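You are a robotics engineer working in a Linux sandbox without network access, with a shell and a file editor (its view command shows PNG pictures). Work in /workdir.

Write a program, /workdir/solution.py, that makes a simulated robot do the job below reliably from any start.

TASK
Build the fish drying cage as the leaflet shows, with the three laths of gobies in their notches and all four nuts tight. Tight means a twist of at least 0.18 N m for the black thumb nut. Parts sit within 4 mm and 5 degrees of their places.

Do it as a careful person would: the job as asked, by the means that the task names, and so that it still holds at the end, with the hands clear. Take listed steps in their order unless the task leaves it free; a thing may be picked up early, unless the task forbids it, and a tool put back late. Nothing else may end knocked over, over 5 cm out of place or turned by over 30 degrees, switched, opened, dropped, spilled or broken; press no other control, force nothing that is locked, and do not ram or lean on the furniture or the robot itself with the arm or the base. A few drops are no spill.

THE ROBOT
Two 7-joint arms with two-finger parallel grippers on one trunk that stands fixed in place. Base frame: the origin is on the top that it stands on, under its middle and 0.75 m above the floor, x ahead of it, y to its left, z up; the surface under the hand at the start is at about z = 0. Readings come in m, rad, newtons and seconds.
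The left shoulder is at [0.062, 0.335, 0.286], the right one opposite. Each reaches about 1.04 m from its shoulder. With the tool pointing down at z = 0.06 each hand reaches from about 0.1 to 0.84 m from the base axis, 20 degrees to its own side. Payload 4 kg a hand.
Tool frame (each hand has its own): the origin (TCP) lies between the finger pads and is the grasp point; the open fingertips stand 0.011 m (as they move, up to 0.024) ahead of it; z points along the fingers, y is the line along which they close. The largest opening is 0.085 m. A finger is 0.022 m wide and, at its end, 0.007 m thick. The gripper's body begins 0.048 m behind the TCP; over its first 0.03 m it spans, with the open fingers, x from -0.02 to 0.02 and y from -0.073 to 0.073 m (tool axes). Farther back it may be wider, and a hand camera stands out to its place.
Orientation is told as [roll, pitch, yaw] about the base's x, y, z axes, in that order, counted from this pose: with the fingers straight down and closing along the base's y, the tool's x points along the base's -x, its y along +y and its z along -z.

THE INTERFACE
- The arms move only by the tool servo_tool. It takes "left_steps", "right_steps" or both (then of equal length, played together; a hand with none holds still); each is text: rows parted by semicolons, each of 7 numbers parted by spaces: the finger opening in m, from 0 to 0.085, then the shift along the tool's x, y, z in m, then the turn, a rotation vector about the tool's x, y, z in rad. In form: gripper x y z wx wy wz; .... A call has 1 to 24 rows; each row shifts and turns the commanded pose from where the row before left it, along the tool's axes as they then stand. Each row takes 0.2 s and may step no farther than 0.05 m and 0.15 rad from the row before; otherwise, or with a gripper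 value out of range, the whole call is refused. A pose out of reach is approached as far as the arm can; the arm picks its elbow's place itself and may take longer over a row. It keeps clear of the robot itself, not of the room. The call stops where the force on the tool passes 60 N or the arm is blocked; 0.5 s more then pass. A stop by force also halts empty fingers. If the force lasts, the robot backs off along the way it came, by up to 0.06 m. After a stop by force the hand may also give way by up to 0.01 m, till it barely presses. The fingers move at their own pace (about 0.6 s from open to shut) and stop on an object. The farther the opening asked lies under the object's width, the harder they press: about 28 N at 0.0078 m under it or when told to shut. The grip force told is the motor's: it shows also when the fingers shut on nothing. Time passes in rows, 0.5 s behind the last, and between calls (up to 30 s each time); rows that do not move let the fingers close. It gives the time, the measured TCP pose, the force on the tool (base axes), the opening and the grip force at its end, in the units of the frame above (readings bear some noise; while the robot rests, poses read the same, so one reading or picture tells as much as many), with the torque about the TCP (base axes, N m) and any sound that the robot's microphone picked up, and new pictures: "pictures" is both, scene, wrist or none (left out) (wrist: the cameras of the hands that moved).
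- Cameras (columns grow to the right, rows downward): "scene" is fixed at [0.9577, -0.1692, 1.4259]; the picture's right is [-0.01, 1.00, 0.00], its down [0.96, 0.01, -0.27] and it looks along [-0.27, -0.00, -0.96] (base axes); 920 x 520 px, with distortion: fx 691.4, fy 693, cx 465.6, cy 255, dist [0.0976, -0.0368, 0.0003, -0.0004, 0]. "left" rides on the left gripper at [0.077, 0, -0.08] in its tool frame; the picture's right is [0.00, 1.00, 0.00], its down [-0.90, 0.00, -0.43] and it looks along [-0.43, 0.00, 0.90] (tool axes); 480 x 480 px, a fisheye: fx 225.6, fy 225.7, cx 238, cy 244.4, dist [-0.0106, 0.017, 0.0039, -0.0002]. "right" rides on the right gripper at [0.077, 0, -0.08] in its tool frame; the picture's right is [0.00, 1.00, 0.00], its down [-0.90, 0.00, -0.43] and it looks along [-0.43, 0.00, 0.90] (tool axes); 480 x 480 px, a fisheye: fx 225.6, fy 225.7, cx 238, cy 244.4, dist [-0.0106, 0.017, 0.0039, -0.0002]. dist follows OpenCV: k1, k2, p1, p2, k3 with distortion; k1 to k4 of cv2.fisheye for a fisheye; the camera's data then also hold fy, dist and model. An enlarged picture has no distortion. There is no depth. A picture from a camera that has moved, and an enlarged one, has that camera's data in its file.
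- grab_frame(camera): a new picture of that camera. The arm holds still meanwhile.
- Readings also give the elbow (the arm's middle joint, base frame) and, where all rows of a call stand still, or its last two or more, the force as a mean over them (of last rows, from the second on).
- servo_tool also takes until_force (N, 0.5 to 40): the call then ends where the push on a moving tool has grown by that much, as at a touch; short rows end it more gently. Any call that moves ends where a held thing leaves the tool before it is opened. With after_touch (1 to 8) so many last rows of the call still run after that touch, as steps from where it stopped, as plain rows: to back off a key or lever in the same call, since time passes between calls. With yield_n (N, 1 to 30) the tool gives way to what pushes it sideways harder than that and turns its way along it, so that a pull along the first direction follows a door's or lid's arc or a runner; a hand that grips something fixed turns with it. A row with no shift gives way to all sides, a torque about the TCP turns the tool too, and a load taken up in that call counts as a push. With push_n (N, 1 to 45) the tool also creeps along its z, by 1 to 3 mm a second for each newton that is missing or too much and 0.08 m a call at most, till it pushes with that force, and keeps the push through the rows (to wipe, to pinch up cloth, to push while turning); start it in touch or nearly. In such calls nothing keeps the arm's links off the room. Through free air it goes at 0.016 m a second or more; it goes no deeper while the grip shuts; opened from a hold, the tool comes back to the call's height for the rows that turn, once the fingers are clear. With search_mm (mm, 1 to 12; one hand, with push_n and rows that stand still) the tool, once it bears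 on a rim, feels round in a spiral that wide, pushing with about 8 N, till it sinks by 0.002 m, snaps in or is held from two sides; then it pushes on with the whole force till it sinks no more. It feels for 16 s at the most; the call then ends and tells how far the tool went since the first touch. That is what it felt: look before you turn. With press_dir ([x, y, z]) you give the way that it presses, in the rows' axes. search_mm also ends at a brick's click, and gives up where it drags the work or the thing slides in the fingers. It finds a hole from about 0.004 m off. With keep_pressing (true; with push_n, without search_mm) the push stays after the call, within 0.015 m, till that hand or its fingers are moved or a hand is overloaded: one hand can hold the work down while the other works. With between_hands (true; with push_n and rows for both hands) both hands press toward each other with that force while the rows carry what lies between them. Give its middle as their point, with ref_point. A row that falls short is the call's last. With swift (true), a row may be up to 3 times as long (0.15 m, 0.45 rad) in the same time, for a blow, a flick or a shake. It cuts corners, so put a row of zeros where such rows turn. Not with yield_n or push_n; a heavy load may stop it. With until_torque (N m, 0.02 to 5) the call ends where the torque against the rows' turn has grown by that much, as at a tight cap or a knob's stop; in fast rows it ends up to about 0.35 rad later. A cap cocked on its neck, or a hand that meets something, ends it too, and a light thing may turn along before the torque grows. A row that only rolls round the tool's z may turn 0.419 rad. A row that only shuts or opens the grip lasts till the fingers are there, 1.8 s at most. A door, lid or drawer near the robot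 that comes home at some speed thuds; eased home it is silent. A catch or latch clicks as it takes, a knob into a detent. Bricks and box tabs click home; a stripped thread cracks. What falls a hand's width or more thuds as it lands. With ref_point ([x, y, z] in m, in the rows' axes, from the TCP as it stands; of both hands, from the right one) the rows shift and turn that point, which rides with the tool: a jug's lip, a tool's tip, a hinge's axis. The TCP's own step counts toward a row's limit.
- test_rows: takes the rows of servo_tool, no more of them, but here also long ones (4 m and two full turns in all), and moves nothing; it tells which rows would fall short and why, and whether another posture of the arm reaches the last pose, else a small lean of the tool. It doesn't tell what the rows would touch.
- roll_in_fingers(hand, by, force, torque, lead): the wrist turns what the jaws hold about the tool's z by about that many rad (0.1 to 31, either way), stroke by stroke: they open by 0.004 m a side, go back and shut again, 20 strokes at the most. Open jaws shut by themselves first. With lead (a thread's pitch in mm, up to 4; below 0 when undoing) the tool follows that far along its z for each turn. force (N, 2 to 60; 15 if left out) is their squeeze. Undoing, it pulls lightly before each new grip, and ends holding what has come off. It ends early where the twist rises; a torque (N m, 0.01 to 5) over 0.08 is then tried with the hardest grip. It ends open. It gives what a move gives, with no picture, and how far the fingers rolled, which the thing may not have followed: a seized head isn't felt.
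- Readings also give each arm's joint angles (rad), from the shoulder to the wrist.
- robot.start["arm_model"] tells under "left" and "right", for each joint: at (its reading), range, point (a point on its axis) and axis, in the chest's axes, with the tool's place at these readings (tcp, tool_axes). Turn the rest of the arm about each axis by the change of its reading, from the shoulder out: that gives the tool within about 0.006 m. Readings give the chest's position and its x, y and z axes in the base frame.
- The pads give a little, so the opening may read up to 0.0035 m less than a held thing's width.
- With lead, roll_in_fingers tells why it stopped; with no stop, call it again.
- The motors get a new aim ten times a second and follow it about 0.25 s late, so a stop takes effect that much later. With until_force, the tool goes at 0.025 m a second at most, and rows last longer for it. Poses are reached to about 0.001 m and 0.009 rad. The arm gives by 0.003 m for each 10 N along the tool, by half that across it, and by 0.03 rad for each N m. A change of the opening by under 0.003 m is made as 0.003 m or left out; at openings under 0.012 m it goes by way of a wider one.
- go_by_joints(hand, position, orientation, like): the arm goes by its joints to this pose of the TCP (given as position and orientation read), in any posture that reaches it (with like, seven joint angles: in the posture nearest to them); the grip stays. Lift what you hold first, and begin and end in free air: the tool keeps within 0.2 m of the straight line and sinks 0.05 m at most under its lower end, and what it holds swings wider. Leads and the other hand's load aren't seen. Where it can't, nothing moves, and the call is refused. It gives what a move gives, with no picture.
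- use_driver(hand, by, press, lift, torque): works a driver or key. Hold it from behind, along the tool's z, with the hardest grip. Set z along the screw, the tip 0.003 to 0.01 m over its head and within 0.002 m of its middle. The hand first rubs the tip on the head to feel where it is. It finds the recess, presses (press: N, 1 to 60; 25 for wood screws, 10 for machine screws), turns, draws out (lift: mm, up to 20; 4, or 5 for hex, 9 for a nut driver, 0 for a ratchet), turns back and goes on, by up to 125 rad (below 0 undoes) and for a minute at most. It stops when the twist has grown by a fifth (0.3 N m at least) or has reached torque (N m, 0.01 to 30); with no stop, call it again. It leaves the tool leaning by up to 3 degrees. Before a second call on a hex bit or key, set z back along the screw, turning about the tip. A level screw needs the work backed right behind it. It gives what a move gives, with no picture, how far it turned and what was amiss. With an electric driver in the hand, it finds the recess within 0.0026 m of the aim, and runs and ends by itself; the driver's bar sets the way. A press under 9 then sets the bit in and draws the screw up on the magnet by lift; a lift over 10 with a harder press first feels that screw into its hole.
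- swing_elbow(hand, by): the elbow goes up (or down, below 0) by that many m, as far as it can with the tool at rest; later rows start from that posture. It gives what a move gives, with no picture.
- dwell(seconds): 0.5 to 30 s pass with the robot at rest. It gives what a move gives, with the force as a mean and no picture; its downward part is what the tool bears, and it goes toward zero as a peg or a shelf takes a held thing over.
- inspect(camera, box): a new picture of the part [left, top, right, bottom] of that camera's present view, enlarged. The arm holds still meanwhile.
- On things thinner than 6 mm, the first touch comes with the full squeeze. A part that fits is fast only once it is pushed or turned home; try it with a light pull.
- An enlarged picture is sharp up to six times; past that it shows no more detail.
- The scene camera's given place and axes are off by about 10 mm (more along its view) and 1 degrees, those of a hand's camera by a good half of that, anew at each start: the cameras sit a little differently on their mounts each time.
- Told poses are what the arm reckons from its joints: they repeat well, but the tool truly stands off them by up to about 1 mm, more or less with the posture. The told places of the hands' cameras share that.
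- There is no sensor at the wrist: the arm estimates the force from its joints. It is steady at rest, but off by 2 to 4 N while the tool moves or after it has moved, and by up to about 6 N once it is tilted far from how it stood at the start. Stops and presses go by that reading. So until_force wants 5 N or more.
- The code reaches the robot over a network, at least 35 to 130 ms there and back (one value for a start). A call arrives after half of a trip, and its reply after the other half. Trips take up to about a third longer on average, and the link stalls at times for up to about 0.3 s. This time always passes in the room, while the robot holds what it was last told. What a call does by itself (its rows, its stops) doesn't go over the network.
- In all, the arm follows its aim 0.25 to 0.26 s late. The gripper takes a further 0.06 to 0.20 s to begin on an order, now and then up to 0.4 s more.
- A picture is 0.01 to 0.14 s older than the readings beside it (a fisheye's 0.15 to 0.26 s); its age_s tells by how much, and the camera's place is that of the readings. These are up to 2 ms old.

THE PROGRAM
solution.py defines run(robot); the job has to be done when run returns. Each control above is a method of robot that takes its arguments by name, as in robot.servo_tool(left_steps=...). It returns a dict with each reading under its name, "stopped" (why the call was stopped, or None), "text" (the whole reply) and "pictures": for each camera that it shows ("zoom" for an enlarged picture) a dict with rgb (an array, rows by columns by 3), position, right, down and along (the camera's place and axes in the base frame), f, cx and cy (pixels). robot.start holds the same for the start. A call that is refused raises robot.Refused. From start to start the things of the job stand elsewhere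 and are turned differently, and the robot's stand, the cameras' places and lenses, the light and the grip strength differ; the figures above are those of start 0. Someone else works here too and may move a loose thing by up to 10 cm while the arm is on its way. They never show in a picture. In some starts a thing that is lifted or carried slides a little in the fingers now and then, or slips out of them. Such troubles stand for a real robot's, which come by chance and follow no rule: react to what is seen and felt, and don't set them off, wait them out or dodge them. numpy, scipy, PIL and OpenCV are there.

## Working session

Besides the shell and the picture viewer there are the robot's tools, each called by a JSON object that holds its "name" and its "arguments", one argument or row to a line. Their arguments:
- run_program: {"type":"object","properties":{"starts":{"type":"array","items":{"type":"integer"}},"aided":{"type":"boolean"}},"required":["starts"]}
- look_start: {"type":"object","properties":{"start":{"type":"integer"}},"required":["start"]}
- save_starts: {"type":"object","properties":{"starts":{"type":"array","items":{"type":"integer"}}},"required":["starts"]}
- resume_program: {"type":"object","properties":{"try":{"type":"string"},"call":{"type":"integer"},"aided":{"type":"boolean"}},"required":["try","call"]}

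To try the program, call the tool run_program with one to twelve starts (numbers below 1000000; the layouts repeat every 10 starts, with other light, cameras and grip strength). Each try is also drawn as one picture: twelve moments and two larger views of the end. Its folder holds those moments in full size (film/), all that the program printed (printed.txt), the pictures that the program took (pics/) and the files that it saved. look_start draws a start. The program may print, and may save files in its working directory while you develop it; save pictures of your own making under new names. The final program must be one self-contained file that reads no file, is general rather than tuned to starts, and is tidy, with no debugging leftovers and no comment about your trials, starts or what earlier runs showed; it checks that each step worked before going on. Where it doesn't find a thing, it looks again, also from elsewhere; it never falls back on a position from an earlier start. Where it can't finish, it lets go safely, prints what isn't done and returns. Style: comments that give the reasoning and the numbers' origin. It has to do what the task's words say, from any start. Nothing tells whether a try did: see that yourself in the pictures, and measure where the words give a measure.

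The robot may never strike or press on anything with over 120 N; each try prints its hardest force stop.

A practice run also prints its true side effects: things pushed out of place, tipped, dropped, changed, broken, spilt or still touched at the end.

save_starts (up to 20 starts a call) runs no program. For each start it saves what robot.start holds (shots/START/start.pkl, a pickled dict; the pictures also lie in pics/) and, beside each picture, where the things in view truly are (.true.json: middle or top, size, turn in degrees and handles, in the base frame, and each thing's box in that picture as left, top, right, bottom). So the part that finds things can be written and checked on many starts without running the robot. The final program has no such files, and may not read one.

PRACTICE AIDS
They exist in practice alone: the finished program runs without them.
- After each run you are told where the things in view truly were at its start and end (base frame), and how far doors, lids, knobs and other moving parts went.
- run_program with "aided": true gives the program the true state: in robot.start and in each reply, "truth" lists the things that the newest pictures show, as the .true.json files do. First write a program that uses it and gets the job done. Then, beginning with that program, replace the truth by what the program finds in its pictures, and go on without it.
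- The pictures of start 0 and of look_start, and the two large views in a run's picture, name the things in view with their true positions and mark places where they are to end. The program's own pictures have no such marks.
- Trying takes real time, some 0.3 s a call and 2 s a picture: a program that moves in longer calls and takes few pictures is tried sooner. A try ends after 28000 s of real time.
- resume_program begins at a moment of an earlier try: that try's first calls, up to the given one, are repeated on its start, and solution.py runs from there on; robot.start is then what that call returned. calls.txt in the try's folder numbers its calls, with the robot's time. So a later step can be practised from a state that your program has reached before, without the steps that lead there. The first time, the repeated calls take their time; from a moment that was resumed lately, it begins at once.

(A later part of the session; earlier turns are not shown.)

{"name": "run_program", "arguments": {
  "starts": [320,321,322,323,324,325,326,327,328,329,337,347],
  "aided": true
}}

```text
start 320: the program ran to its end; ended at 880 s after 666 calls; force stops 0; side effects: none; picture: runs/041_start320/film.png
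truly, at the start (base frame, m): grooved post middle [0.608, -0.28, 0.076], turned 90.0 degrees; grooved post middle [0.608, -0.21, 0.076], turned 180.0 degrees; grooved post middle [0.608, -0.14, 0.076], turned 90.0 degrees; grooved post middle [0.608, -0.07, 0.076], turned 180.0 degrees; long gauze panel middle [0.423, -0.465, 0.074], turned 90.0 degrees; long gauze panel middle [0.498, -0.465, 0.074], turned 90.0 degrees; short gauze panel middle [0.572, -0.445, 0.075], turned 90.0 degrees; short gauze panel middle [0.647, -0.445, 0.075], turned 90.0 degrees; lath of gobies middle [0.675, 0.11, 0.07], turned 180.0 degrees; lath of gobies middle [0.63, 0.11, 0.07], turned 180.0 degrees; lath of gobies middle [0.585, 0.11, 0.07], turned 180.0 degrees; cage roof middle [0.46, 0.11, 0.025], turned 90.0 degrees; black thumb nut middle [0.67, -0.28, 0.016], turned 90.0 degrees; black thumb nut middle [0.67, -0.21, 0.016], turned 90.0 degrees; black thumb nut middle [0.67, -0.14, 0.016], turned 90.0 degrees; black thumb nut middle [0.67, -0.07, 0.016], turned 90.0 degrees
truly, at the end (base frame, m): grooved post middle [0.537, -0.274, 0.096], turned 90.0 degrees; grooved post middle [0.537, -0.075, 0.096], turned 179.0 degrees; grooved post middle [0.408, -0.275, 0.096], turned 3.0 degrees; grooved post middle [0.408, -0.075, 0.096], turned -91.0 degrees; long gauze panel middle [0.407, -0.174, 0.095], turned -90.0 degrees; long gauze panel middle [0.537, -0.174, 0.095], turned -90.0 degrees; short gauze panel middle [0.472, -0.274, 0.095], turned 179.0 degrees; short gauze panel middle [0.473, -0.074, 0.095], turned -180.0 degrees; lath of gobies middle [0.47, -0.23, 0.107], turned 90.0 degrees; lath of gobies middle [0.472, -0.173, 0.107], turned 90.0 degrees; lath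 of gobies middle [0.471, -0.119, 0.107], turned -90.0 degrees; cage roof middle [0.473, -0.175, 0.18], turned 90.0 degrees; black thumb nut middle [0.67, -0.28, 0.016], turned 90.0 degrees; black thumb nut middle [0.67, -0.21, 0.016], turned 90.0 degrees; black thumb nut middle [0.67, -0.14, 0.016], turned 90.0 degrees; black thumb nut middle [0.67, -0.07, 0.016], turned 90.0 degrees
Not done: a nut is missing; a nut is missing; a nut is missing; a nut is missing
real s 1748 cpu 208 {'servo_tool': 794, 'go_by_joints': 9, 'grab_frame': 219, 'inspect': 166} calls 667

start 321: the program ran to its end; ended at 918 s after 678 calls; force stops 0; side effects: none; picture: runs/041_start321/film.png
truly, at the start (base frame, m): grooved post middle [0.608, -0.08, 0.076], turned 90.0 degrees; grooved post middle [0.608, -0.01, 0.076], turned 180.0 degrees; grooved post middle [0.608, 0.06, 0.076], turned 90.0 degrees; grooved post middle [0.608, 0.13, 0.076], turned 180.0 degrees; long gauze panel middle [0.424, -0.265, 0.074], turned 90.0 degrees; long gauze panel middle [0.499, -0.265, 0.074], turned 90.0 degrees; short gauze panel middle [0.572, -0.245, 0.075], turned 90.0 degrees; short gauze panel middle [0.647, -0.245, 0.075], turned 90.0 degrees; lath of gobies middle [0.675, 0.31, 0.07], turned 180.0 degrees; lath of gobies middle [0.63, 0.31, 0.07], turned 180.0 degrees; lath of gobies middle [0.585, 0.31, 0.07], turned 180.0 degrees; cage roof middle [0.46, 0.31, 0.025], turned 90.0 degrees; black thumb nut middle [0.67, -0.08, 0.016], turned 90.0 degrees; black thumb nut middle [0.67, -0.01, 0.016], turned 90.0 degrees; black thumb nut middle [0.67, 0.06, 0.016], turned 90.0 degrees; black thumb nut middle [0.67, 0.13, 0.016], turned 90.0 degrees
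truly, at the end (base frame, m): grooved post middle [0.538, -0.074, 0.096], turned 90.0 degrees; grooved post middle [0.408, -0.075, 0.096], turned 0.0 degrees; grooved post middle [0.538, 0.125, 0.096], turned -179.0 degrees; long gauze panel middle [0.538, 0.025, 0.095], turned 90.0 degrees; short gauze panel middle [0.474, 0.125, 0.095], turned 0.0 degrees; short gauze panel middle [0.473, -0.074, 0.095], turned 0.0 degrees; lath of gobies middle [0.474, 0.024, 0.107], turned -90.0 degrees; lath of gobies middle [0.473, -0.031, 0.107], turned -90.0 degrees; cage roof middle [0.473, 0.025, 0.18], turned 90.0 degrees; black thumb nut middle [0.67, -0.08, 0.016], turned 90.0 degrees; black thumb nut middle [0.67, -0.01, 0.016], turned 90.0 degrees; black thumb nut middle [0.67, 0.06, 0.016], turned 90.0 degrees; black thumb nut middle [0.67, 0.13, 0.016], turned 90.0 degrees; scrap tray middle [0.565, -0.645, 0.014], turned 90.0 degrees; fish drying cage leaflet middle [0.247, 0.331, 0.133], turned 93.0 degrees; hand seamer leaflet middle [0.291, -0.875, 0.133], turned 90.0 degrees
Setback: the roof has been moved
Not done: a nut is missing; a nut is missing; a nut is missing; a nut is missing
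real s 1798 cpu 247 {'servo_tool': 758, 'go_by_joints': 8, 'grab_frame': 224, 'inspect': 175} calls 679

start 322: the program ran to its end; ended at 801 s after 615 calls; force stops 0; side effects: none; picture: runs/041_start322/film.png
truly, at the start (base frame, m): grooved post middle [0.608, -0.08, 0.076], turned 90.0 degrees; grooved post middle [0.608, -0.01, 0.076], turned 180.0 degrees; grooved post middle [0.608, 0.06, 0.076], turned 90.0 degrees; grooved post middle [0.608, 0.13, 0.076], turned 180.0 degrees; long gauze panel middle [0.424, -0.265, 0.074], turned 90.0 degrees; long gauze panel middle [0.499, -0.265, 0.074], turned 90.0 degrees; short gauze panel middle [0.572, -0.245, 0.075], turned 90.0 degrees; short gauze panel middle [0.647, -0.245, 0.075], turned 90.0 degrees; lath of gobies middle [0.675, 0.31, 0.07], turned 180.0 degrees; lath of gobies middle [0.63, 0.31, 0.07], turned 180.0 degrees; lath of gobies middle [0.585, 0.31, 0.07], turned 180.0 degrees; cage roof middle [0.46, 0.31, 0.025], turned 90.0 degrees; black thumb nut middle [0.67, -0.08, 0.016], turned 90.0 degrees; black thumb nut middle [0.67, -0.01, 0.016], turned 90.0 degrees; black thumb nut middle [0.67, 0.06, 0.016], turned 90.0 degrees; black thumb nut middle [0.67, 0.13, 0.016], turned 90.0 degrees
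truly, at the end (base frame, m): grooved post middle [0.538, -0.075, 0.096], turned 90.0 degrees; grooved post middle [0.408, -0.075, 0.096], turned 1.0 degrees; grooved post middle [0.538, 0.124, 0.096], turned 180.0 degrees; long gauze panel middle [0.538, 0.025, 0.095], turned 90.0 degrees; short gauze panel middle [0.474, 0.124, 0.095], turned 0.0 degrees; short gauze panel middle [0.473, -0.075, 0.095], turned 0.0 degrees; lath of gobies middle [0.473, 0.024, 0.107], turned -90.0 degrees; lath of gobies middle [0.473, -0.03, 0.107], turned -90.0 degrees; cage roof middle [0.473, 0.025, 0.18], turned 90.0 degrees; black thumb nut middle [0.67, -0.08, 0.016], turned 90.0 degrees; black thumb nut middle [0.67, -0.01, 0.016], turned 90.0 degrees; black thumb nut middle [0.67, 0.06, 0.016], turned 90.0 degrees; black thumb nut middle [0.67, 0.13, 0.016], turned 90.0 degrees; scrap tray middle [0.565, -0.645, 0.014], turned 90.0 degrees; hand seamer leaflet middle [0.291, -0.875, 0.133], turned 90.0 degrees; fish drying cage leaflet middle [0.236, 0.261, 0.133], turned 85.0 degrees
Not done: a nut is missing; a nut is missing; a nut is missing; a nut is missing
real s 1576 cpu 184 {'servo_tool': 678, 'go_by_joints': 10, 'grab_frame': 217, 'inspect': 166} calls 616

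start 323: the program ran to its end; ended at 825 s after 455 calls; force stops 0; side effects: none; picture: runs/041_start323/film.png
truly, at the start (base frame, m): grooved post middle [0.608, -0.28, 0.076], turned 90.0 degrees; grooved post middle [0.608, -0.21, 0.076], turned 180.0 degrees; grooved post middle [0.608, -0.14, 0.076], turned 90.0 degrees; grooved post middle [0.608, -0.07, 0.076], turned 180.0 degrees; long gauze panel middle [0.423, -0.465, 0.074], turned 90.0 degrees; long gauze panel middle [0.498, -0.465, 0.074], turned 90.0 degrees; short gauze panel middle [0.572, -0.445, 0.075], turned 90.0 degrees; short gauze panel middle [0.647, -0.445, 0.075], turned 90.0 degrees; lath of gobies middle [0.675, 0.11, 0.07], turned 180.0 degrees; lath of gobies middle [0.63, 0.11, 0.07], turned 180.0 degrees; lath of gobies middle [0.585, 0.11, 0.07], turned 180.0 degrees; cage roof middle [0.46, 0.11, 0.025], turned 90.0 degrees; black thumb nut middle [0.67, -0.28, 0.016], turned 90.0 degrees; black thumb nut middle [0.67, -0.21, 0.016], turned 90.0 degrees; black thumb nut middle [0.67, -0.14, 0.016], turned 90.0 degrees; black thumb nut middle [0.67, -0.07, 0.016], turned 90.0 degrees
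truly, at the end (base frame, m): grooved post middle [0.537, -0.275, 0.096], turned 90.0 degrees; grooved post middle [0.538, -0.075, 0.096], turned 180.0 degrees; grooved post middle [0.407, -0.274, 0.096], turned 0.0 degrees; grooved post middle [0.351, -0.081, 0.012], turned 168.0 degrees; long gauze panel middle [0.425, -0.465, 0.074], turned 90.0 degrees; long gauze panel middle [0.5, -0.465, 0.074], turned 90.0 degrees; short gauze panel middle [0.571, -0.445, 0.075], turned 90.0 degrees; short gauze panel middle [0.646, -0.445, 0.075], turned 90.0 degrees; lath of gobies middle [0.675, 0.11, 0.07], turned 180.0 degrees; lath of gobies middle [0.63, 0.11, 0.07], turned 180.0 degrees; lath of gobies middle [0.585, 0.11, 0.07], turned 180.0 degrees; cage roof middle [0.46, 0.11, 0.025], turned 90.0 degrees; black thumb nut middle [0.67, -0.28, 0.016], turned 90.0 degrees; black thumb nut middle [0.67, -0.21, 0.016], turned 90.0 degrees; black thumb nut middle [0.67, -0.14, 0.016], turned 90.0 degrees; black thumb nut middle [0.67, -0.07, 0.016], turned 90.0 degrees
Setback: the post met something on its way down
Setback: the post met something on its way down
Setback: the post slipped out of the right hand
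Setback: no hand can bring a post to its place
Setback: no hand can bring a post to its place
Setback: no hand can bring a post to its place
Setback: no hand can bring a post to its place
Not done: a post is missing; a short panel is missing; a short panel is missing; a long panel is missing; a long panel is missing; a lath is missing; a lath is missing; a lath is missing; a roof is missing; a nut is missing; a nut is missing; a nut is missing; a nut is missing
real s 1487 cpu 243 {'servo_tool': 580, 'go_by_joints': 9, 'grab_frame': 159, 'inspect': 114, 'swing_elbow': 12} calls 456

start 324: the program ran to its end; ended at 832 s after 642 calls; force stops 0; side effects: none; picture: runs/041_start324/film.png
truly, at the start (base frame, m): grooved post middle [0.608, -0.28, 0.076], turned 90.0 degrees; grooved post middle [0.608, -0.21, 0.076], turned 180.0 degrees; grooved post middle [0.608, -0.14, 0.076], turned 90.0 degrees; grooved post middle [0.608, -0.07, 0.076], turned 180.0 degrees; long gauze panel middle [0.423, -0.465, 0.074], turned 90.0 degrees; long gauze panel middle [0.498, -0.465, 0.074], turned 90.0 degrees; short gauze panel middle [0.572, -0.445, 0.075], turned 90.0 degrees; short gauze panel middle [0.647, -0.445, 0.075], turned 90.0 degrees; lath of gobies middle [0.675, 0.11, 0.07], turned 180.0 degrees; lath of gobies middle [0.63, 0.11, 0.07], turned 180.0 degrees; lath of gobies middle [0.585, 0.11, 0.07], turned 180.0 degrees; cage roof middle [0.46, 0.11, 0.025], turned 90.0 degrees; black thumb nut middle [0.67, -0.28, 0.016], turned 90.0 degrees; black thumb nut middle [0.67, -0.21, 0.016], turned 90.0 degrees; black thumb nut middle [0.67, -0.14, 0.016], turned 90.0 degrees; black thumb nut middle [0.67, -0.07, 0.016],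 turned 90.0 degrees
truly, at the end (base frame, m): grooved post middle [0.538, -0.275, 0.096], turned 91.0 degrees; grooved post middle [0.537, -0.076, 0.096], turned 180.0 degrees; grooved post middle [0.407, -0.276, 0.096], turned 0.0 degrees; grooved post middle [0.407, -0.075, 0.096], turned -90.0 degrees; long gauze panel middle [0.537, -0.176, 0.095], turned -90.0 degrees; long gauze panel middle [0.407, -0.175, 0.095], turned -90.0 degrees; short gauze panel middle [0.473, -0.275, 0.095], turned -180.0 degrees; short gauze panel middle [0.473, -0.075, 0.095], turned 180.0 degrees; lath of gobies middle [0.473, -0.23, 0.107], turned 90.0 degrees; lath of gobies middle [0.472, -0.175, 0.107], turned 90.0 degrees; lath of gobies middle [0.471, -0.121, 0.107], turned -91.0 degrees; cage roof middle [0.474, -0.175, 0.18], turned 90.0 degrees; black thumb nut middle [0.67, -0.28, 0.016], turned 90.0 degrees; black thumb nut middle [0.67, -0.21, 0.016], turned 90.0 degrees; black thumb nut middle [0.67, -0.14, 0.016], turned 90.0 degrees; black thumb nut middle [0.67, -0.07, 0.016], turned 90.0 degrees
Not done: a nut is missing; a nut is missing; a nut is missing; a nut is missing
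real s 1665 cpu 182 {'servo_tool': 739, 'go_by_joints': 10, 'grab_frame': 224, 'inspect': 169} calls 643

start 325: the program ran to its end; ended at 769 s after 607 calls; force stops 0; side effects: none; picture: runs/041_start325/film.png
truly, at the start (base frame, m): grooved post middle [0.608, -0.28, 0.076], turned 90.0 degrees; grooved post middle [0.608, -0.21, 0.076], turned 180.0 degrees; grooved post middle [0.608, -0.14, 0.076], turned 90.0 degrees; grooved post middle [0.608, -0.07, 0.076], turned 180.0 degrees; long gauze panel middle [0.424, -0.465, 0.074], turned 90.0 degrees; long gauze panel middle [0.499, -0.465, 0.074], turned 90.0 degrees; short gauze panel middle [0.572, -0.445, 0.075], turned 90.0 degrees; short gauze panel middle [0.647, -0.445, 0.075], turned 90.0 degrees; lath of gobies middle [0.675, 0.11, 0.07], turned 180.0 degrees; lath of gobies middle [0.63, 0.11, 0.07], turned 180.0 degrees; lath of gobies middle [0.585, 0.11, 0.07], turned 180.0 degrees; cage roof middle [0.46, 0.11, 0.025], turned 90.0 degrees; black thumb nut middle [0.67, -0.28, 0.016], turned 90.0 degrees; black thumb nut middle [0.67, -0.21, 0.016], turned 90.0 degrees; black thumb nut middle [0.67, -0.14, 0.016], turned 90.0 degrees; black thumb nut middle [0.67, -0.07, 0.016], turned 90.0 degrees
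truly, at the end (base frame, m): grooved post middle [0.538, -0.275, 0.096], turned 90.0 degrees; grooved post middle [0.538, -0.075, 0.096], turned -179.0 degrees; grooved post middle [0.409, -0.275, 0.096], turned -2.0 degrees; grooved post middle [0.409, -0.075, 0.096], turned -87.0 degrees; long gauze panel middle [0.41, -0.174, 0.095], turned -90.0 degrees; long gauze panel middle [0.539, -0.174, 0.095], turned -90.0 degrees; short gauze panel middle [0.473, -0.275, 0.095], turned -179.0 degrees; short gauze panel middle [0.473, -0.075, 0.095], turned -180.0 degrees; lath of gobies middle [0.473, -0.23, 0.107], turned 90.0 degrees; lath of gobies middle [0.474, -0.174, 0.107], turned 90.0 degrees; lath of gobies middle [0.473, -0.119, 0.107], turned -90.0 degrees; cage roof middle [0.473, -0.175, 0.18], turned 90.0 degrees; black thumb nut middle [0.67, -0.28, 0.016], turned 90.0 degrees; black thumb nut middle [0.67, -0.21, 0.016], turned 90.0 degrees; black thumb nut middle [0.67, -0.14, 0.016], turned 90.0 degrees; black thumb nut middle [0.67, -0.07, 0.016], turned 90.0 degrees
Not done: a nut is missing; a nut is missing; a nut is missing; a nut is missing
real s 1626 cpu 184 {'servo_tool': 729, 'go_by_joints': 12, 'grab_frame': 203, 'inspect': 161} calls 608

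start 326: the program ran to its end; ended at 822 s after 609 calls; force stops 0; side effects: none; picture: runs/041_start326/film.png
truly, at the start (base frame, m): grooved post middle [0.608, -0.08, 0.076], turned 90.0 degrees; grooved post middle [0.608, -0.01, 0.076], turned 180.0 degrees; grooved post middle [0.608, 0.06, 0.076], turned 90.0 degrees; grooved post middle [0.608, 0.13, 0.076], turned 180.0 degrees; long gauze panel middle [0.424, -0.265, 0.074], turned 90.0 degrees; long gauze panel middle [0.499, -0.265, 0.074], turned 90.0 degrees; short gauze panel middle [0.572, -0.245, 0.075], turned 90.0 degrees; short gauze panel middle [0.647, -0.245, 0.075], turned 90.0 degrees; lath of gobies middle [0.675, 0.31, 0.07], turned 180.0 degrees; lath of gobies middle [0.63, 0.31, 0.07], turned 180.0 degrees; lath of gobies middle [0.585, 0.31, 0.07], turned 180.0 degrees; cage roof middle [0.46, 0.31, 0.025], turned 90.0 degrees; black thumb nut middle [0.67, -0.08, 0.016], turned 90.0 degrees; black thumb nut middle [0.67, -0.01, 0.016], turned 90.0 degrees; black thumb nut middle [0.67, 0.06, 0.016], turned 90.0 degrees; black thumb nut middle [0.67, 0.13, 0.016], turned 90.0 degrees
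truly, at the end (base frame, m): grooved post middle [0.537, -0.075, 0.096], turned 91.0 degrees; grooved post middle [0.407, -0.075, 0.096], turned 0.0 degrees; grooved post middle [0.538, 0.124, 0.096], turned 178.0 degrees; long gauze panel middle [0.537, 0.024, 0.095], turned 90.0 degrees; short gauze panel middle [0.472, 0.125, 0.095], turned 0.0 degrees; short gauze panel middle [0.472, -0.075, 0.095], turned 0.0 degrees; lath of gobies middle [0.471, -0.032, 0.107], turned -90.0 degrees; lath of gobies middle [0.472, 0.025, 0.107], turned -90.0 degrees; cage roof middle [0.472, 0.024, 0.18], turned 90.0 degrees; black thumb nut middle [0.67, -0.08, 0.016], turned 90.0 degrees; black thumb nut middle [0.67, -0.01, 0.016], turned 90.0 degrees; black thumb nut middle [0.67, 0.06, 0.016], turned 90.0 degrees; black thumb nut middle [0.67, 0.13, 0.016], turned 90.0 degrees; scrap tray middle [0.565, -0.645, 0.014], turned 90.0 degrees; fish drying cage leaflet middle [0.245, 0.327, 0.133], turned 92.0 degrees; hand seamer leaflet middle [0.291, -0.875, 0.133], turned 90.0 degrees
Not done: a nut is missing; a nut is missing; a nut is missing; a nut is missing
real s 1721 cpu 186 {'servo_tool': 767, 'go_by_joints': 9, 'grab_frame': 216, 'inspect': 167, 'swing_elbow': 2} calls 610

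start 327: the program ran to its end; ended at 865 s after 652 calls; force stops 0; side effects: none; picture: runs/041_start327/film.png
truly, at the start (base frame, m): grooved post middle [0.608, -0.08, 0.076], turned 90.0 degrees; grooved post middle [0.608, -0.01, 0.076], turned 180.0 degrees; grooved post middle [0.608, 0.06, 0.076], turned 90.0 degrees; grooved post middle [0.608, 0.13, 0.076], turned 180.0 degrees; long gauze panel middle [0.424, -0.265, 0.074], turned 90.0 degrees; long gauze panel middle [0.499, -0.265, 0.074], turned 90.0 degrees; short gauze panel middle [0.572, -0.245, 0.075], turned 90.0 degrees; short gauze panel middle [0.647, -0.245, 0.075], turned 90.0 degrees; lath of gobies middle [0.675, 0.31, 0.07], turned 180.0 degrees; lath of gobies middle [0.63, 0.31, 0.07], turned 180.0 degrees; lath of gobies middle [0.585, 0.31, 0.07], turned 180.0 degrees; cage roof middle [0.46, 0.31, 0.025], turned 90.0 degrees; black thumb nut middle [0.67, -0.08, 0.016], turned 90.0 degrees; black thumb nut middle [0.67, -0.01, 0.016], turned 90.0 degrees; black thumb nut middle [0.67, 0.06, 0.016], turned 90.0 degrees; black thumb nut middle [0.67, 0.13, 0.016], turned 90.0 degrees
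truly, at the end (base frame, m): grooved post middle [0.537, -0.075, 0.096], turned 91.0 degrees; grooved post middle [0.407, 0.126, 0.096], turned -90.0 degrees; grooved post middle [0.407, -0.075, 0.096], turned 0.0 degrees; grooved post middle [0.537, 0.124, 0.096], turned 179.0 degrees; long gauze panel middle [0.536, 0.024, 0.095], turned 90.0 degrees; short gauze panel middle [0.472, 0.126, 0.095], turned -1.0 degrees; short gauze panel middle [0.471, -0.075, 0.095], turned 0.0 degrees; lath of gobies middle [0.471, -0.03, 0.107], turned -91.0 degrees; lath of gobies middle [0.471, 0.026, 0.107], turned -91.0 degrees; cage roof middle [0.473, 0.025, 0.18], turned 90.0 degrees; black thumb nut middle [0.67, -0.08, 0.016], turned 90.0 degrees; black thumb nut middle [0.67, -0.01, 0.016], turned 90.0 degrees; black thumb nut middle [0.67, 0.06, 0.016], turned 90.0 degrees; black thumb nut middle [0.67, 0.13, 0.016], turned 90.0 degrees; scrap tray middle [0.565, -0.645, 0.014], turned 90.0 degrees; fish drying cage leaflet middle [0.234, 0.337, 0.133], turned 86.0 degrees
Not done: a nut is missing; a nut is missing; a nut is missing; a nut is missing
real s 1735 cpu 196 {'servo_tool': 778, 'go_by_joints': 10, 'grab_frame': 228, 'inspect': 165} calls 653

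start 328: the program ran to its end; ended at 764 s after 588 calls; force stops 0; side effects: none; picture: runs/041_start328/film.png
truly, at the start (base frame, m): grooved post middle [0.608, -0.28, 0.076], turned 90.0 degrees; grooved post middle [0.608, -0.21, 0.076], turned 180.0 degrees; grooved post middle [0.608, -0.14, 0.076], turned 90.0 degrees; grooved post middle [0.608, -0.07, 0.076], turned 180.0 degrees; long gauze panel middle [0.423, -0.465, 0.074], turned 90.0 degrees; long gauze panel middle [0.498, -0.465, 0.074], turned 90.0 degrees; short gauze panel middle [0.572, -0.445, 0.075], turned 90.0 degrees; short gauze panel middle [0.647, -0.445, 0.075], turned 90.0 degrees; lath of gobies middle [0.675, 0.11, 0.07], turned 180.0 degrees; lath of gobies middle [0.63, 0.11, 0.07], turned 180.0 degrees; lath of gobies middle [0.585, 0.11, 0.07], turned 180.0 degrees; cage roof middle [0.46, 0.11, 0.025], turned 90.0 degrees; black thumb nut middle [0.67, -0.28, 0.016], turned 90.0 degrees; black thumb nut middle [0.67, -0.21, 0.016], turned 90.0 degrees; black thumb nut middle [0.67, -0.14, 0.016], turned 90.0 degrees; black thumb nut middle [0.67, -0.07, 0.016], turned 90.0 degrees
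truly, at the end (base frame, m): grooved post middle [0.538, -0.275, 0.096], turned 89.0 degrees; grooved post middle [0.407, -0.076, 0.096], turned -90.0 degrees; grooved post middle [0.407, -0.276, 0.096], turned 0.0 degrees; grooved post middle [0.537, -0.075, 0.096], turned 180.0 degrees; long gauze panel middle [0.407, -0.176, 0.095], turned -90.0 degrees; long gauze panel middle [0.538, -0.174, 0.095], turned -90.0 degrees; short gauze panel middle [0.472, -0.075, 0.095], turned -180.0 degrees; short gauze panel middle [0.472, -0.275, 0.095], turned -180.0 degrees; lath of gobies middle [0.472, -0.176, 0.107], turned -89.0 degrees; lath of gobies middle [0.472, -0.231, 0.107], turned 90.0 degrees; lath of gobies middle [0.472, -0.121, 0.107], turned -89.0 degrees; cage roof middle [0.473, -0.175, 0.18], turned 90.0 degrees; black thumb nut middle [0.67, -0.28, 0.016], turned 90.0 degrees; black thumb nut middle [0.67, -0.21, 0.016], turned 90.0 degrees; black thumb nut middle [0.67, -0.14, 0.016], turned 90.0 degrees; black thumb nut middle [0.67, -0.07, 0.016], turned 90.0 degrees
Not done: a nut is missing; a nut is missing; a nut is missing; a nut is missing
real s 1622 cpu 182 {'servo_tool': 747, 'go_by_joints': 12, 'grab_frame': 199, 'inspect': 161} calls 589

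start 329: the program ran to its end; ended at 940 s after 699 calls; force stops 0; side effects: none; picture: runs/041_start329/film.png
truly, at the start (base frame, m): grooved post middle [0.608, -0.28, 0.076], turned 90.0 degrees; grooved post middle [0.608, -0.21, 0.076], turned 180.0 degrees; grooved post middle [0.608, -0.14, 0.076], turned 90.0 degrees; grooved post middle [0.608, -0.07, 0.076], turned 180.0 degrees; long gauze panel middle [0.424, -0.465, 0.074], turned 90.0 degrees; long gauze panel middle [0.499, -0.465, 0.074], turned 90.0 degrees; short gauze panel middle [0.572, -0.445, 0.075], turned 90.0 degrees; short gauze panel middle [0.647, -0.445, 0.075], turned 90.0 degrees; lath of gobies middle [0.675, 0.11, 0.07], turned 180.0 degrees; lath of gobies middle [0.63, 0.11, 0.07], turned 180.0 degrees; lath of gobies middle [0.585, 0.11, 0.07], turned 180.0 degrees; cage roof middle [0.46, 0.11, 0.025], turned 90.0 degrees; black thumb nut middle [0.67, -0.28, 0.016], turned 90.0 degrees; black thumb nut middle [0.67, -0.21, 0.016], turned 90.0 degrees; black thumb nut middle [0.67, -0.14, 0.016], turned 90.0 degrees; black thumb nut middle [0.67, -0.07, 0.016], turned 90.0 degrees
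truly, at the end (base frame, m): grooved post middle [0.538, -0.274, 0.096], turned 90.0 degrees; grooved post middle [0.538, -0.074, 0.096], turned 179.0 degrees; grooved post middle [0.407, -0.274, 0.096], turned 0.0 degrees; grooved post middle [0.408, -0.074, 0.096], turned -90.0 degrees; long gauze panel middle [0.537, -0.174, 0.095], turned -90.0 degrees; short gauze panel middle [0.473, -0.074, 0.095], turned 180.0 degrees; short gauze panel middle [0.472, -0.273, 0.095], turned 180.0 degrees; lath of gobies middle [0.472, -0.174, 0.107], turned -90.0 degrees; lath of gobies middle [0.472, -0.228, 0.107], turned 90.0 degrees; lath of gobies middle [0.472, -0.119, 0.107], turned -90.0 degrees; cage roof middle [0.473, -0.175, 0.18], turned 90.0 degrees; black thumb nut middle [0.67, -0.28, 0.016], turned 90.0 degrees; black thumb nut middle [0.67, -0.21, 0.016], turned 90.0 degrees; black thumb nut middle [0.67, -0.14, 0.016], turned 90.0 degrees; black thumb nut middle [0.67, -0.07, 0.016], turned 90.0 degrees; scrap tray middle [0.565, -0.845, 0.014], turned 90.0 degrees
Setback: the roof slipped out of the right hand
Not done: a nut is missing; a nut is missing; a nut is missing; a nut is missing
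real s 1864 cpu 235 {'servo_tool': 862, 'go_by_joints': 11, 'grab_frame': 236, 'inspect': 176, 'swing_elbow': 3} calls 700

start 337: the program ran to its end; ended at 916 s after 682 calls; force stops 0; side effects: none; picture: runs/041_start337/film.png
truly, at the start (base frame, m): grooved post middle [0.608, -0.08, 0.076], turned 90.0 degrees; grooved post middle [0.608, -0.01, 0.076], turned 180.0 degrees; grooved post middle [0.608, 0.06, 0.076], turned 90.0 degrees; grooved post middle [0.608, 0.13, 0.076], turned 180.0 degrees; long gauze panel middle [0.424, -0.265, 0.074], turned 90.0 degrees; long gauze panel middle [0.499, -0.265, 0.074], turned 90.0 degrees; short gauze panel middle [0.572, -0.245, 0.075], turned 90.0 degrees; short gauze panel middle [0.647, -0.245, 0.075], turned 90.0 degrees; lath of gobies middle [0.675, 0.31, 0.07], turned 180.0 degrees; lath of gobies middle [0.63, 0.31, 0.07], turned 180.0 degrees; lath of gobies middle [0.585, 0.31, 0.07], turned 180.0 degrees; cage roof middle [0.46, 0.31, 0.025], turned 90.0 degrees; black thumb nut middle [0.67, -0.08, 0.016], turned 90.0 degrees; black thumb nut middle [0.67, -0.01, 0.016], turned 90.0 degrees; black thumb nut middle [0.67, 0.06, 0.016], turned 90.0 degrees; black thumb nut middle [0.67, 0.13, 0.016], turned 90.0 degrees
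truly, at the end (base frame, m): grooved post middle [0.537, -0.075, 0.096], turned 91.0 degrees; grooved post middle [0.407, 0.125, 0.096], turned -90.0 degrees; grooved post middle [0.407, -0.074, 0.096], turned 0.0 degrees; grooved post middle [0.537, 0.125, 0.096], turned -179.0 degrees; long gauze panel middle [0.537, 0.025, 0.095], turned 90.0 degrees; short gauze panel middle [0.472, -0.075, 0.095], turned -1.0 degrees; short gauze panel middle [0.472, 0.125, 0.095], turned 0.0 degrees; lath of gobies middle [0.471, 0.025, 0.107], turned -90.0 degrees; lath of gobies middle [0.472, -0.03, 0.107], turned -90.0 degrees; cage roof middle [0.473, 0.024, 0.18], turned 90.0 degrees; black thumb nut middle [0.67, -0.08, 0.016], turned 90.0 degrees; black thumb nut middle [0.67, -0.01, 0.016], turned 90.0 degrees; black thumb nut middle [0.67, 0.06, 0.016], turned 90.0 degrees; black thumb nut middle [0.67, 0.13, 0.016], turned 90.0 degrees; scrap tray middle [0.565, -0.645, 0.014], turned 90.0 degrees; fish drying cage leaflet middle [0.24, 0.336, 0.133], turned 86.0 degrees
Not done: a nut is missing; a nut is missing; a nut is missing; a nut is missing
real s 1846 cpu 226 {'servo_tool': 840, 'go_by_joints': 9, 'grab_frame': 234, 'inspect': 177} calls 683

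start 347: the program ran to its end; ended at 812 s after 613 calls; force stops 0; side effects: none; picture: runs/041_start347/film.png
truly, at the start (base frame, m): grooved post middle [0.608, -0.08, 0.076], turned 90.0 degrees; grooved post middle [0.608, -0.01, 0.076], turned 180.0 degrees; grooved post middle [0.608, 0.06, 0.076], turned 90.0 degrees; grooved post middle [0.608, 0.13, 0.076], turned 180.0 degrees; long gauze panel middle [0.424, -0.265, 0.074], turned 90.0 degrees; long gauze panel middle [0.499, -0.265, 0.074], turned 90.0 degrees; short gauze panel middle [0.572, -0.245, 0.075], turned 90.0 degrees; short gauze panel middle [0.647, -0.245, 0.075], turned 90.0 degrees; lath of gobies middle [0.675, 0.31, 0.07], turned 180.0 degrees; lath of gobies middle [0.63, 0.31, 0.07], turned 180.0 degrees; lath of gobies middle [0.585, 0.31, 0.07], turned 180.0 degrees; cage roof middle [0.46, 0.31, 0.025], turned 90.0 degrees; black thumb nut middle [0.67, -0.08, 0.016], turned 90.0 degrees; black thumb nut middle [0.67, -0.01, 0.016], turned 90.0 degrees; black thumb nut middle [0.67, 0.06, 0.016], turned 90.0 degrees; black thumb nut middle [0.67, 0.13, 0.016], turned 90.0 degrees
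truly, at the end (base frame, m): grooved post middle [0.537, -0.076, 0.096], turned 90.0 degrees; grooved post middle [0.407, -0.076, 0.096], turned 0.0 degrees; grooved post middle [0.537, 0.124, 0.096], turned 179.0 degrees; long gauze panel middle [0.537, 0.023, 0.095], turned 90.0 degrees; short gauze panel middle [0.472, -0.076, 0.095], turned 0.0 degrees; short gauze panel middle [0.471, 0.124, 0.095], turned 0.0 degrees; lath of gobies middle [0.471, -0.032, 0.107], turned -90.0 degrees; lath of gobies middle [0.472, 0.023, 0.107], turned -90.0 degrees; cage roof middle [0.473, 0.024, 0.18], turned 90.0 degrees; black thumb nut middle [0.67, -0.08, 0.016], turned 90.0 degrees; black thumb nut middle [0.67, -0.01, 0.016], turned 90.0 degrees; black thumb nut middle [0.67, 0.06, 0.016], turned 90.0 degrees; black thumb nut middle [0.67, 0.13, 0.016], turned 90.0 degrees; scrap tray middle [0.565, -0.645, 0.014], turned 90.0 degrees; fish drying cage leaflet middle [0.249, 0.334, 0.133], turned 85.0 degrees; hand seamer leaflet middle [0.291, -0.875, 0.133], turned 90.0 degrees
Not done: a nut is missing; a nut is missing; a nut is missing; a nut is missing
real s 1655 cpu 184 {'servo_tool': 753, 'go_by_joints': 11, 'grab_frame': 210, 'inspect': 165, 'swing_elbow': 2} calls 614
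```

```bash
cd /workdir && ls runs/041_start323 | head -80 | tr '\n' ' '; echo; cut -c1-220 runs/041_start323/notes.txt | sed -n 1,200p
```

```text
calls.txt film film.png log.pkl notes.txt pics printed.txt solution.py state0020.pkl state0058.pkl state0066.pkl state0105.pkl state0113.pkl state0160.pkl state0168.pkl state0194.pkl state0211.pkl state0219.pkl state0238.pkl state0242.pkl state0292.pkl state0294.pkl state0346.pkl state0348.pkl state0400.pkl state0402.pkl state0452.pkl v0029_pick.jpg v0037_held.jpg v0042_far.jpg v0046_hover.jpg v0066_placed.jpg v0074_pick.jpg v0082_held.jpg v0087_far.jpg v0091_hover.jpg v0113_placed.jpg v0121_pick.jpg v0129_held.jpg v0134_far.jpg v0138_hover.jpg v0168_placed.jpg v0176_pick.jpg v0186_held.jpg v0191_far.jpg v0216_far.jpg v0276_found.jpg v0328_found.jpg v0382_found.jpg v0436_found.jpg 
      base [ 472.5 -174.7   28.5] 0.84
      base [ 601.3 -174.4   27.8] 0.5
      roof [459.2 111.1   9.8] 0.79
      roof [644.2 124.1   7.6] 0.36
      roof [610.1 336.1   7.4] 0.29
      long panel [ 419.8 -464.4    7.7] 0.84
      long panel [ 494.4 -464.6    7.9] 0.82
      long panel [569.4 107.5   8.4] 0.43
      long panel [ 645.7 -409.7    7.1] 0.55
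      long panel [496.7 449.6   6.4] 0.38
      lath [584.4 110.7 114.8] 0.85
      lath [674.9 110.6 114. ] 0.89
      lath [629.5 110.8 114.4] 0.92
      lath [ 647.5 -454.9  113.7] 0.44
      lath [584.7 439.8 114.9] 0.28
      short panel [ 569.6 -444.9    7.7] 0.79
      short panel [ 645.4 -444.6    7.6] 0.87
      post [ 607.6 -209.7    8. ] 0.81
      post [608.1 -69.3   7.7] 0.8
      post [ 607.6 -279.6    7.9] 0.83
      post [ 607.5 -139.6    7.6] 0.85
      post [ 611.5 -187.1    7.1] 0.43
      post [ 612.3 -235.3    7.7] 0.39
      nut [ 669.6 -279.5    7.2] 0.89
      nut [669.8 -69.4   6.9] 0.9
      nut [ 669.5 -209.5    7.3] 0.9
      nut [ 669.6 -139.5    7.2] 0.96
== state 20 t 33.7 fill
plan 
#29 pick post right share 0.99 moved [ -0.7   0.6  -0.3  -2.3   1.2 -12.4] [ 607.  -280.2    7.8]
   miss [-0.8  0.2 -0.3  4.9 -0.9 -0.5]
   there 0.97 111
   opening 24.0 27.1 [ 1.7 -0.7  1.3]
   refit 1.00 1.00 [ 0.3  0.1 -0.  -2.9 -0.4 -2.1] [ 0.3  0.1 -0.  -2.9 -0.4 -2.1]
#37    held share 1.00 [ 0.4  0.   0.4  0.  -0.4  0. ] -> [ 0.7  0.1  0.4 -2.9 -0.9 -2.1]
   refit 0.97 0.97 [ 0.   0.   0.  -0.5 -0.7 -0.6] [ 0.   0.   0.  -0.5 -0.7 -0.6]
   refit 0.97 0.97 [ 0.   0.  -0.  -0.  -0.3 -0.5] [ 0.   0.  -0.  -0.  -0.3 -0.5]
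#42 far share 0.97 [ 0.8  0.1  0.4 -3.5 -1.9 -3.1] [ 0.3 -0.6  0.9]
   base 0.89 [ 472.1 -175.2   27.4] 1568
   base 0.84 [ 472.  -175.1   27.4] 1569
   miss [ 0.2  0.5 -0.1  2.8 -2.7 -2.7]
#48    peck False [-0.1  0.1 -7.6  3.1 -0.6 -3.4] [ 0.9 -1.1  0.5]
   miss [ 0.5  0.6 -0.1  1.3 -2.5 -3.1]
   miss [ 0.3  0.8  0.3  2.6 -2.4 -2.8]
   miss [ 0.2  0.8 -0.3  2.6 -2.9 -2.7]
   call 55 servo_tool STOP stopped in row 15 (right hand): touch | t: 106.4
   home True [-0.   0.1  2.   1.1 -0.6 -3.4] [-0.9  0.9  2.2]
== state 58 t 109.5 inspect
   base 0.88 [ 472.1 -174.9   28.6] 1569
   refit 0.95 0.95 [-0.1  0.2  0.4  1.8  0.2  3.1] [-0.1  0.2  0.4  1.8  0.2  3.1]
#66    placed post share 0.95 [ 0.1  0.5  0.4  1.2  1.2 -6.6]
== state 66 t 114.4 fill
plan 
#74 pick post right share 0.98 moved [ 0.9  0.7  0.   2.7 -1.7  2.4] [ 606.8 -210.3    8.2]
   miss [-1.1 -0.7 -0.3  0.8  2.7 -4.3]
   there 0.85 109
   opening 24.0 27.1 [0.2 0.6 2.4]
   refit 0.98 0.98 [ 0.9  0.1  0.1 -6.6 -0.5 -0.1] [ 0.9  0.1  0.1 -6.6 -0.5 -0.1]
#82    held share 0.98 [ 0.4  0.   0.5  0.  -3.5  0. ] -> [ 1.3  0.1  0.6 -6.6 -4.  -0.1]
   refit 0.98 0.98 [-0.2  0.1  2.7  2.6 -1.2  0.1] [-0.3  0.1  2.8  2.6 -0.8  0.1]
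   refit 0.98 0.98 [-0.1  0.   0.1  0.2  0.2  0.1] [-0.4 -0.   0.4  0.1  1.8  0.1]
#87 far share 0.98 [ 1.   0.1  3.3 -3.7 -4.9  0.1] [ 0.4 -1.1  0.6]
   base 0.82 [ 472.4 -174.9   28.6] 1570
   base 0.84 [ 472.4 -175.    28.6] 1571
   miss [ 1.2 -0.8  0.  -5.   0.5 -1. ]
   miss [ 0.5  0.3  0.  -4.8  0.5 -1. ]
#95    peck False [-0.7 -0.  -8.3 -4.3  0.8 -2. ] [0.8 0.5 1.7]
   miss [-0.4  0.   0.4 -5.1  0.4 -1. ]
   miss [-0.4 -0.   0.1 -5.3  0.6 -1.1]
   miss [-0.3 -0.3 -0.1 -5.2  0.4 -1.1]
   home False [-0.9  0.1 -0.9 -2.3  0.8 -2. ] [-1.3 -0.2  3. ]
== state 105 t 159.3 inspect
   base 0.90 [ 472.1 -175.3   27.9] 1573
   refit 0.95 0.95 [ 0.   0.   0.1  0.1 -0.2  0.2] [ 0.   0.   0.1  0.1 -0.2  0.2]
#113    placed post share 0.95 [-0.5 -0.5  0.1  1.5 -0.7 -9.4]
== state 113 t 164.2 fill
plan 
#121 pick post right share 0.97 moved [-0.9 -0.5  0.5 -2.6  1.9 -5.4] [ 608.2 -140.5    8.2]
   miss [ 1.  -0.6 -0.2  0.2  0.6 -0.9]
   there 0.87 165
   opening 24.0 27.1 [-0.8 -1.7  1. ]
   refit 0.96 0.96 [ 0.   0.1  0.1 -2.4 -1.3 -1. ] [ 0.   0.1  0.1 -2.4 -1.3 -1. ]
#129    held share 0.96 [-0.9  0.   0.1  0.   0.5  0. ] -> [-0.8  0.1  0.2 -2.4 -0.8 -1. ]
   refit 0.99 0.99 [-0.2  0.   0.3 -0.8 -1.6  0.1] [-0.2  0.   0.3 -0.8 -1.6  0.1]
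   refit 0.99 0.99 [-0.  -0.   0.  -0.  -0.   0.1] [-0.  -0.   0.  -0.  -0.   0.1]
#134 far share 0.99 [-1.   0.2  0.5 -3.3 -2.4 -0.7] [-0.4  0.9  1.6]
   base 0.92 [ 471.8 -174.9   27.9] 1572
   base 0.90 [ 471.8 -175.    27.9] 1571
   miss [ 0.1  0.1  0.7 -1.4 -4.3  7.8]
   miss [-0.2  0.7  0.5  5.4  0.6 -1. ]
   miss [-0.6 -0.3  0.1 -6.5  2.5 -1. ]
   miss [ 1.1 -0.7  1.  -1.3 -4.9 -0.9]
#146    peck False [ 1.4 -0.6 -8.  -2.3 -3.3 -1.4] [ 0.4 -0.6  1.1]
   miss [ 0.9 -0.7  0.4 -1.4 -4.9 -0.7]
   miss [ 0.9 -0.7  0.4 -1.4 -4.9 -0.7]
   miss [-0.5 -0.6  0.2 -1.3 -5.7 -0.9]
   miss [-0.4 -0.6  0.1 -1.  -1.6 -2.6]
   miss [-0.6 -0.4  0.1 -0.3 -1.3 -1.8]
   call 157 servo_tool STOP stopped in row 15 (right hand): touch | t: 214.8
   home True [-0.4  0.2  0.2 -2.3  1.7 -1.4] [ 1.  -0.5  0.6]
== state 160 t 217.9 inspect
   base 0.92 [ 471.8 -175.2   27.7] 1569
   refit 0.94 0.94 [ 0.  -0.1  0.1 -0.7 -0.1  0.5] [ 0.  -0.1  0.1 -0.7 -0.1  0.5]
#168    placed post share 0.94 [-0.4  0.4  0.1 -2.7 -0.5 -0.1]
== state 168 t 222.8 fill
plan 
#176 pick post right share 0.98 moved [ 1.2  1.1  0.2  4.6 -3.3  5.7] [606.8 -70.4   8.1]
   miss [-0.   1.4 -1.   4.6 -1.4  3.4]
   miss [-0.6  0.7 -1.1  4.2 -1.3  3.2]
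   there 0.95 113
   opening 24.0 27.3 [ 0.5 -0.4  0.1]
   refit 1.00 1.00 [ 0.8  0.2 -0.   3.8 -0.  -0.4] [ 0.8  0.2 -0.   3.8 -0.  -0.4]
#186    held share 1.00 [ 0.2  0.   1.   0.  -0.2  0. ] -> [ 1.   0.2  1.   3.8 -0.2 -0.4]
   refit 0.53 0.70 [-0.1  0.1 -0.9 -4.8 -0.6  0.2] [ 2.1 -0.4  4.3 -6.8  0.3 -0.1]
   refit 0.72 0.67 [-0.2 -0.2  0.3 -3.8  1.   0.3] [ -1.4  -0.3  -6.5  -4.8 -38.5  -0.2]
#191 far share 0.72 [ 2.9 -0.4  5.6 -6.7  1.1 -0.3] [ 0.2 -1.1  1.4]
   base 0.86 [ 473.1 -175.4   27.7] 1570
   call 192 servo_tool STOP stopped in row 6 (right hand): touch | t: 250.4
SETBACK #192 the post met something on its way down
== state 194 t 252.2 recover
   refit 0.90 0.90 [-0.1  0.2  0.   1.6  2.9 -0.9] [-0.1  0.2  0.   1.6  2.9 -0.9]
   refit 0.91 0.91 [-0.2  0.3 -0.   2.2  0.6  8.3] [-0.2  0.3 -0.   2.2  0.6  8.3]
   refit 0.93 0.93 [ 0.3 -0.3  0.  -1.5 -2.3  7.4] [ 0.3 -0.3  0.  -1.5 -2.3  7.4]
   base 0.88 [ 473.  -175.2   27.6] 1572
== state 211 t 278.0 fill
plan 
   refit 0.72 0.72 [ 0.3  0.1  0.7 -6.2  5.6  0.5] [ 0.2  0.1  0.8 -6.2  5.9  0.5]
   refit 0.72 0.72 [-0.1 -0.   0.1 -1.1  1.5  0.2] [-0.1 -0.   0.1 -1.1  1.5  0.2]
#216 far share 0.72 [  3.1  -0.3   6.3 -14.    8.2   0.4] [ 0.  -0.6 -0.5]
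   base 0.89 [ 473.  -175.7   27.6] 1570
   call 217 servo_tool STOP stopped in row 5 (right hand): touch | t: 301.5
SETBACK #217 the post met something on its way down
== state 219 t 303.3 recover
   elbow [ 74.4  63.2 -34.4 111.9  19.7 142.1 234.2]
   refit 0.90 0.90 [ 0.   0.1 -0.   1.3  0.4  1.8] [ 0.   0.1 -0.   1.3  0.4  1.8]
   refit 0.91 0.91 [ 0.1  0.1  0.  -0.2 -1.4 -3.7] [ 0.1  0.1  0.  -0.2 -1.4 -3.7]
   refit 0.93 0.93 [ 0.1 -0.1  0.  -0.6 -0.6 -1.1] [ 0.1 -0.1  0.  -0.6 -0.6 -1.1]
   base 0.89 [ 472.9 -175.6   27.6] 1571
== state 238 t 332.0 fill
plan 
   call 240 servo_tool STOP stopped in row 13 (right hand): the held thing left the tool; the commanded pose is now the measured one | t: 348.6 / heard: thud
SETBACK #240 the post slipped out of the right hand
== state 242 t 350.7 recover
   fits [(967, 84)]
   review roof 0.69 -> 0.82
   cands [87.4 87.1 87.1 86.9 86.8 86.8 86.5 86.5]
   fits [(-54, 28), (1113, 89), (1112, 88)]
   fits [(1113, 89), (669, 83), (731, 78), (1175, 84)]
#258 guess post 0.84 [347.6 -14.   12.5]
   elbow [ 44.2  23.7 -22.7 171.4   5.6 119.4 240.9]
   cands [85.1 84.6 84.5 84.5 84.4 84.3 84.2 84.1]
   fits [(1786, 90), (1760, 90), (1768, 90), (1760, 90)]
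   fits [(1786, 90), (1758, 89), (1060, 84), (1068, 85)]
#276 close post 0.90 (array([350.6, -81.4,  12.6]), 90)
   refit 0.90 0.90 [ 0.1  0.1 -0.   0.2 -0.8  2.4] [ 0.1  0.1 -0.   0.2 -0.8  2.4]
   refit 0.89 0.89 [ 0.  -0.1  0.  -1.2 -0.8 -2.7] [ 0.  -0.1  0.  -1.2 -0.8 -2.7]
   refit 0.89 0.89 [-0.1 -0.1 -0.  -0.8  0.8  2.2] [-0.1 -0.1 -0.  -0.8  0.8  2.2]
   base 0.87 [ 472.8 -175.6   27.6] 1571
== state 292 t 451.4 fill
#292 drag None
SETBACK #292 no hand can bring a post to its place
== state 294 t 464.8 recover
   cands [85.8 85.8 85.8 85.8 85.6 85.5 85.5 85.5]
   fits [(1080, 86), (1173, 90), (1083, 86)]
   fits [(1173, 90), (713, 84), (632, 79), (1065, 86)]
#310 guess post 0.90 [347.6 -14.1  12.7]
   elbow [ 23.2  29.5 -68.8 170.5  19.5 121.  226.4]
   cands [85.  84.9 84.8 84.8 84.7 84.7 84.7 84.6]
   fits [(1722, 89), (1722, 89), (1747, 90), (1752, 90)]
   fits [(1752, 90), (1722, 89), (1037, 84), (1057, 85)]
#328 close post 0.90 (array([350.6, -81.4,  12.6]), 90)
   elbow [ 20.2  30.7 -73.3 170.3  21.5 121.3 224.4]
   refit 0.90 0.90 [ 0.   0.   0.   0.  -0.2  1.5] [ 0.   0.   0.   0.  -0.2  1.5]
   refit 0.89 0.89 [ 0.  -0.   0.  -0.4 -0.3 -0.9] [ 0.  -0.  -0.  -0.4 -0.3 -1.2]
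   refit 0.86 0.86 [-0.  -0.  -0.  -0.1  0.6 -0.3] [-0.  -0.  -0.  -0.1  0.6 -0.3]
   base 0.87 [ 472.7 -175.6   27.6] 1571
== state 346 t 569.0 fill
#346 drag None
SETBACK #346 no hand can bring a post to its place
== state 348 t 581.5 recover
   cands [86.6 86.5 86.4 86.4 86.4 86.3 86.3 86.2]
   fits [(1069, 86), (1163, 90)]
   fits [(1163, 90), (724, 85), (646, 80), (1072, 86)]
#364 guess post 0.90 [347.6 -14.1  12.8]
   elbow [ 19.4  31.1 -75.  170.   22.3 121.8 223.8]
   cands [85.2 84.8 84.4 84.3 84.3 84.2 83.9 83.9]
   fits [(1697, 88), (1713, 89), (1699, 88), (1737, 89), (1026, 83)]
   fits [(1734, 89), (1043, 84), (1020, 83), (1715, 89)]
#382 close post 0.89 (array([350.6, -81.4,  12.7]), 90)
   elbow [ 43.3  25.5 -41.5 170.5  10.3 120.4 235.6]
   refit 0.89 0.89 [ 0.   0.1  0.   0.4 -0.2  0.4] [ 0.   0.1  0.   0.5 -0.2 -0.3]
   refit 0.89 0.89 [-0.  -0.1  0.  -0.7  0.2 -0.3] [-0.  -0.1  0.  -0.7  0.2 -0.3]
   refit 0.90 0.90 [-0.  -0.   0.   0.   0.2  1.4] [-0.  -0.   0.   0.   0.2  1.4]
   base 0.88 [ 472.7 -175.6   27.6] 1571
== state 400 t 689.2 fill
#400 drag None
SETBACK #400 no hand can bring a post to its place
== state 402 t 700.6 recover
   cands [86.3 86.3 86.2 86.1 86.1 86.1 86.  85.9]
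   fits [(1069, 86), (1173, 90), (1171, 90), (716, 84)]
```

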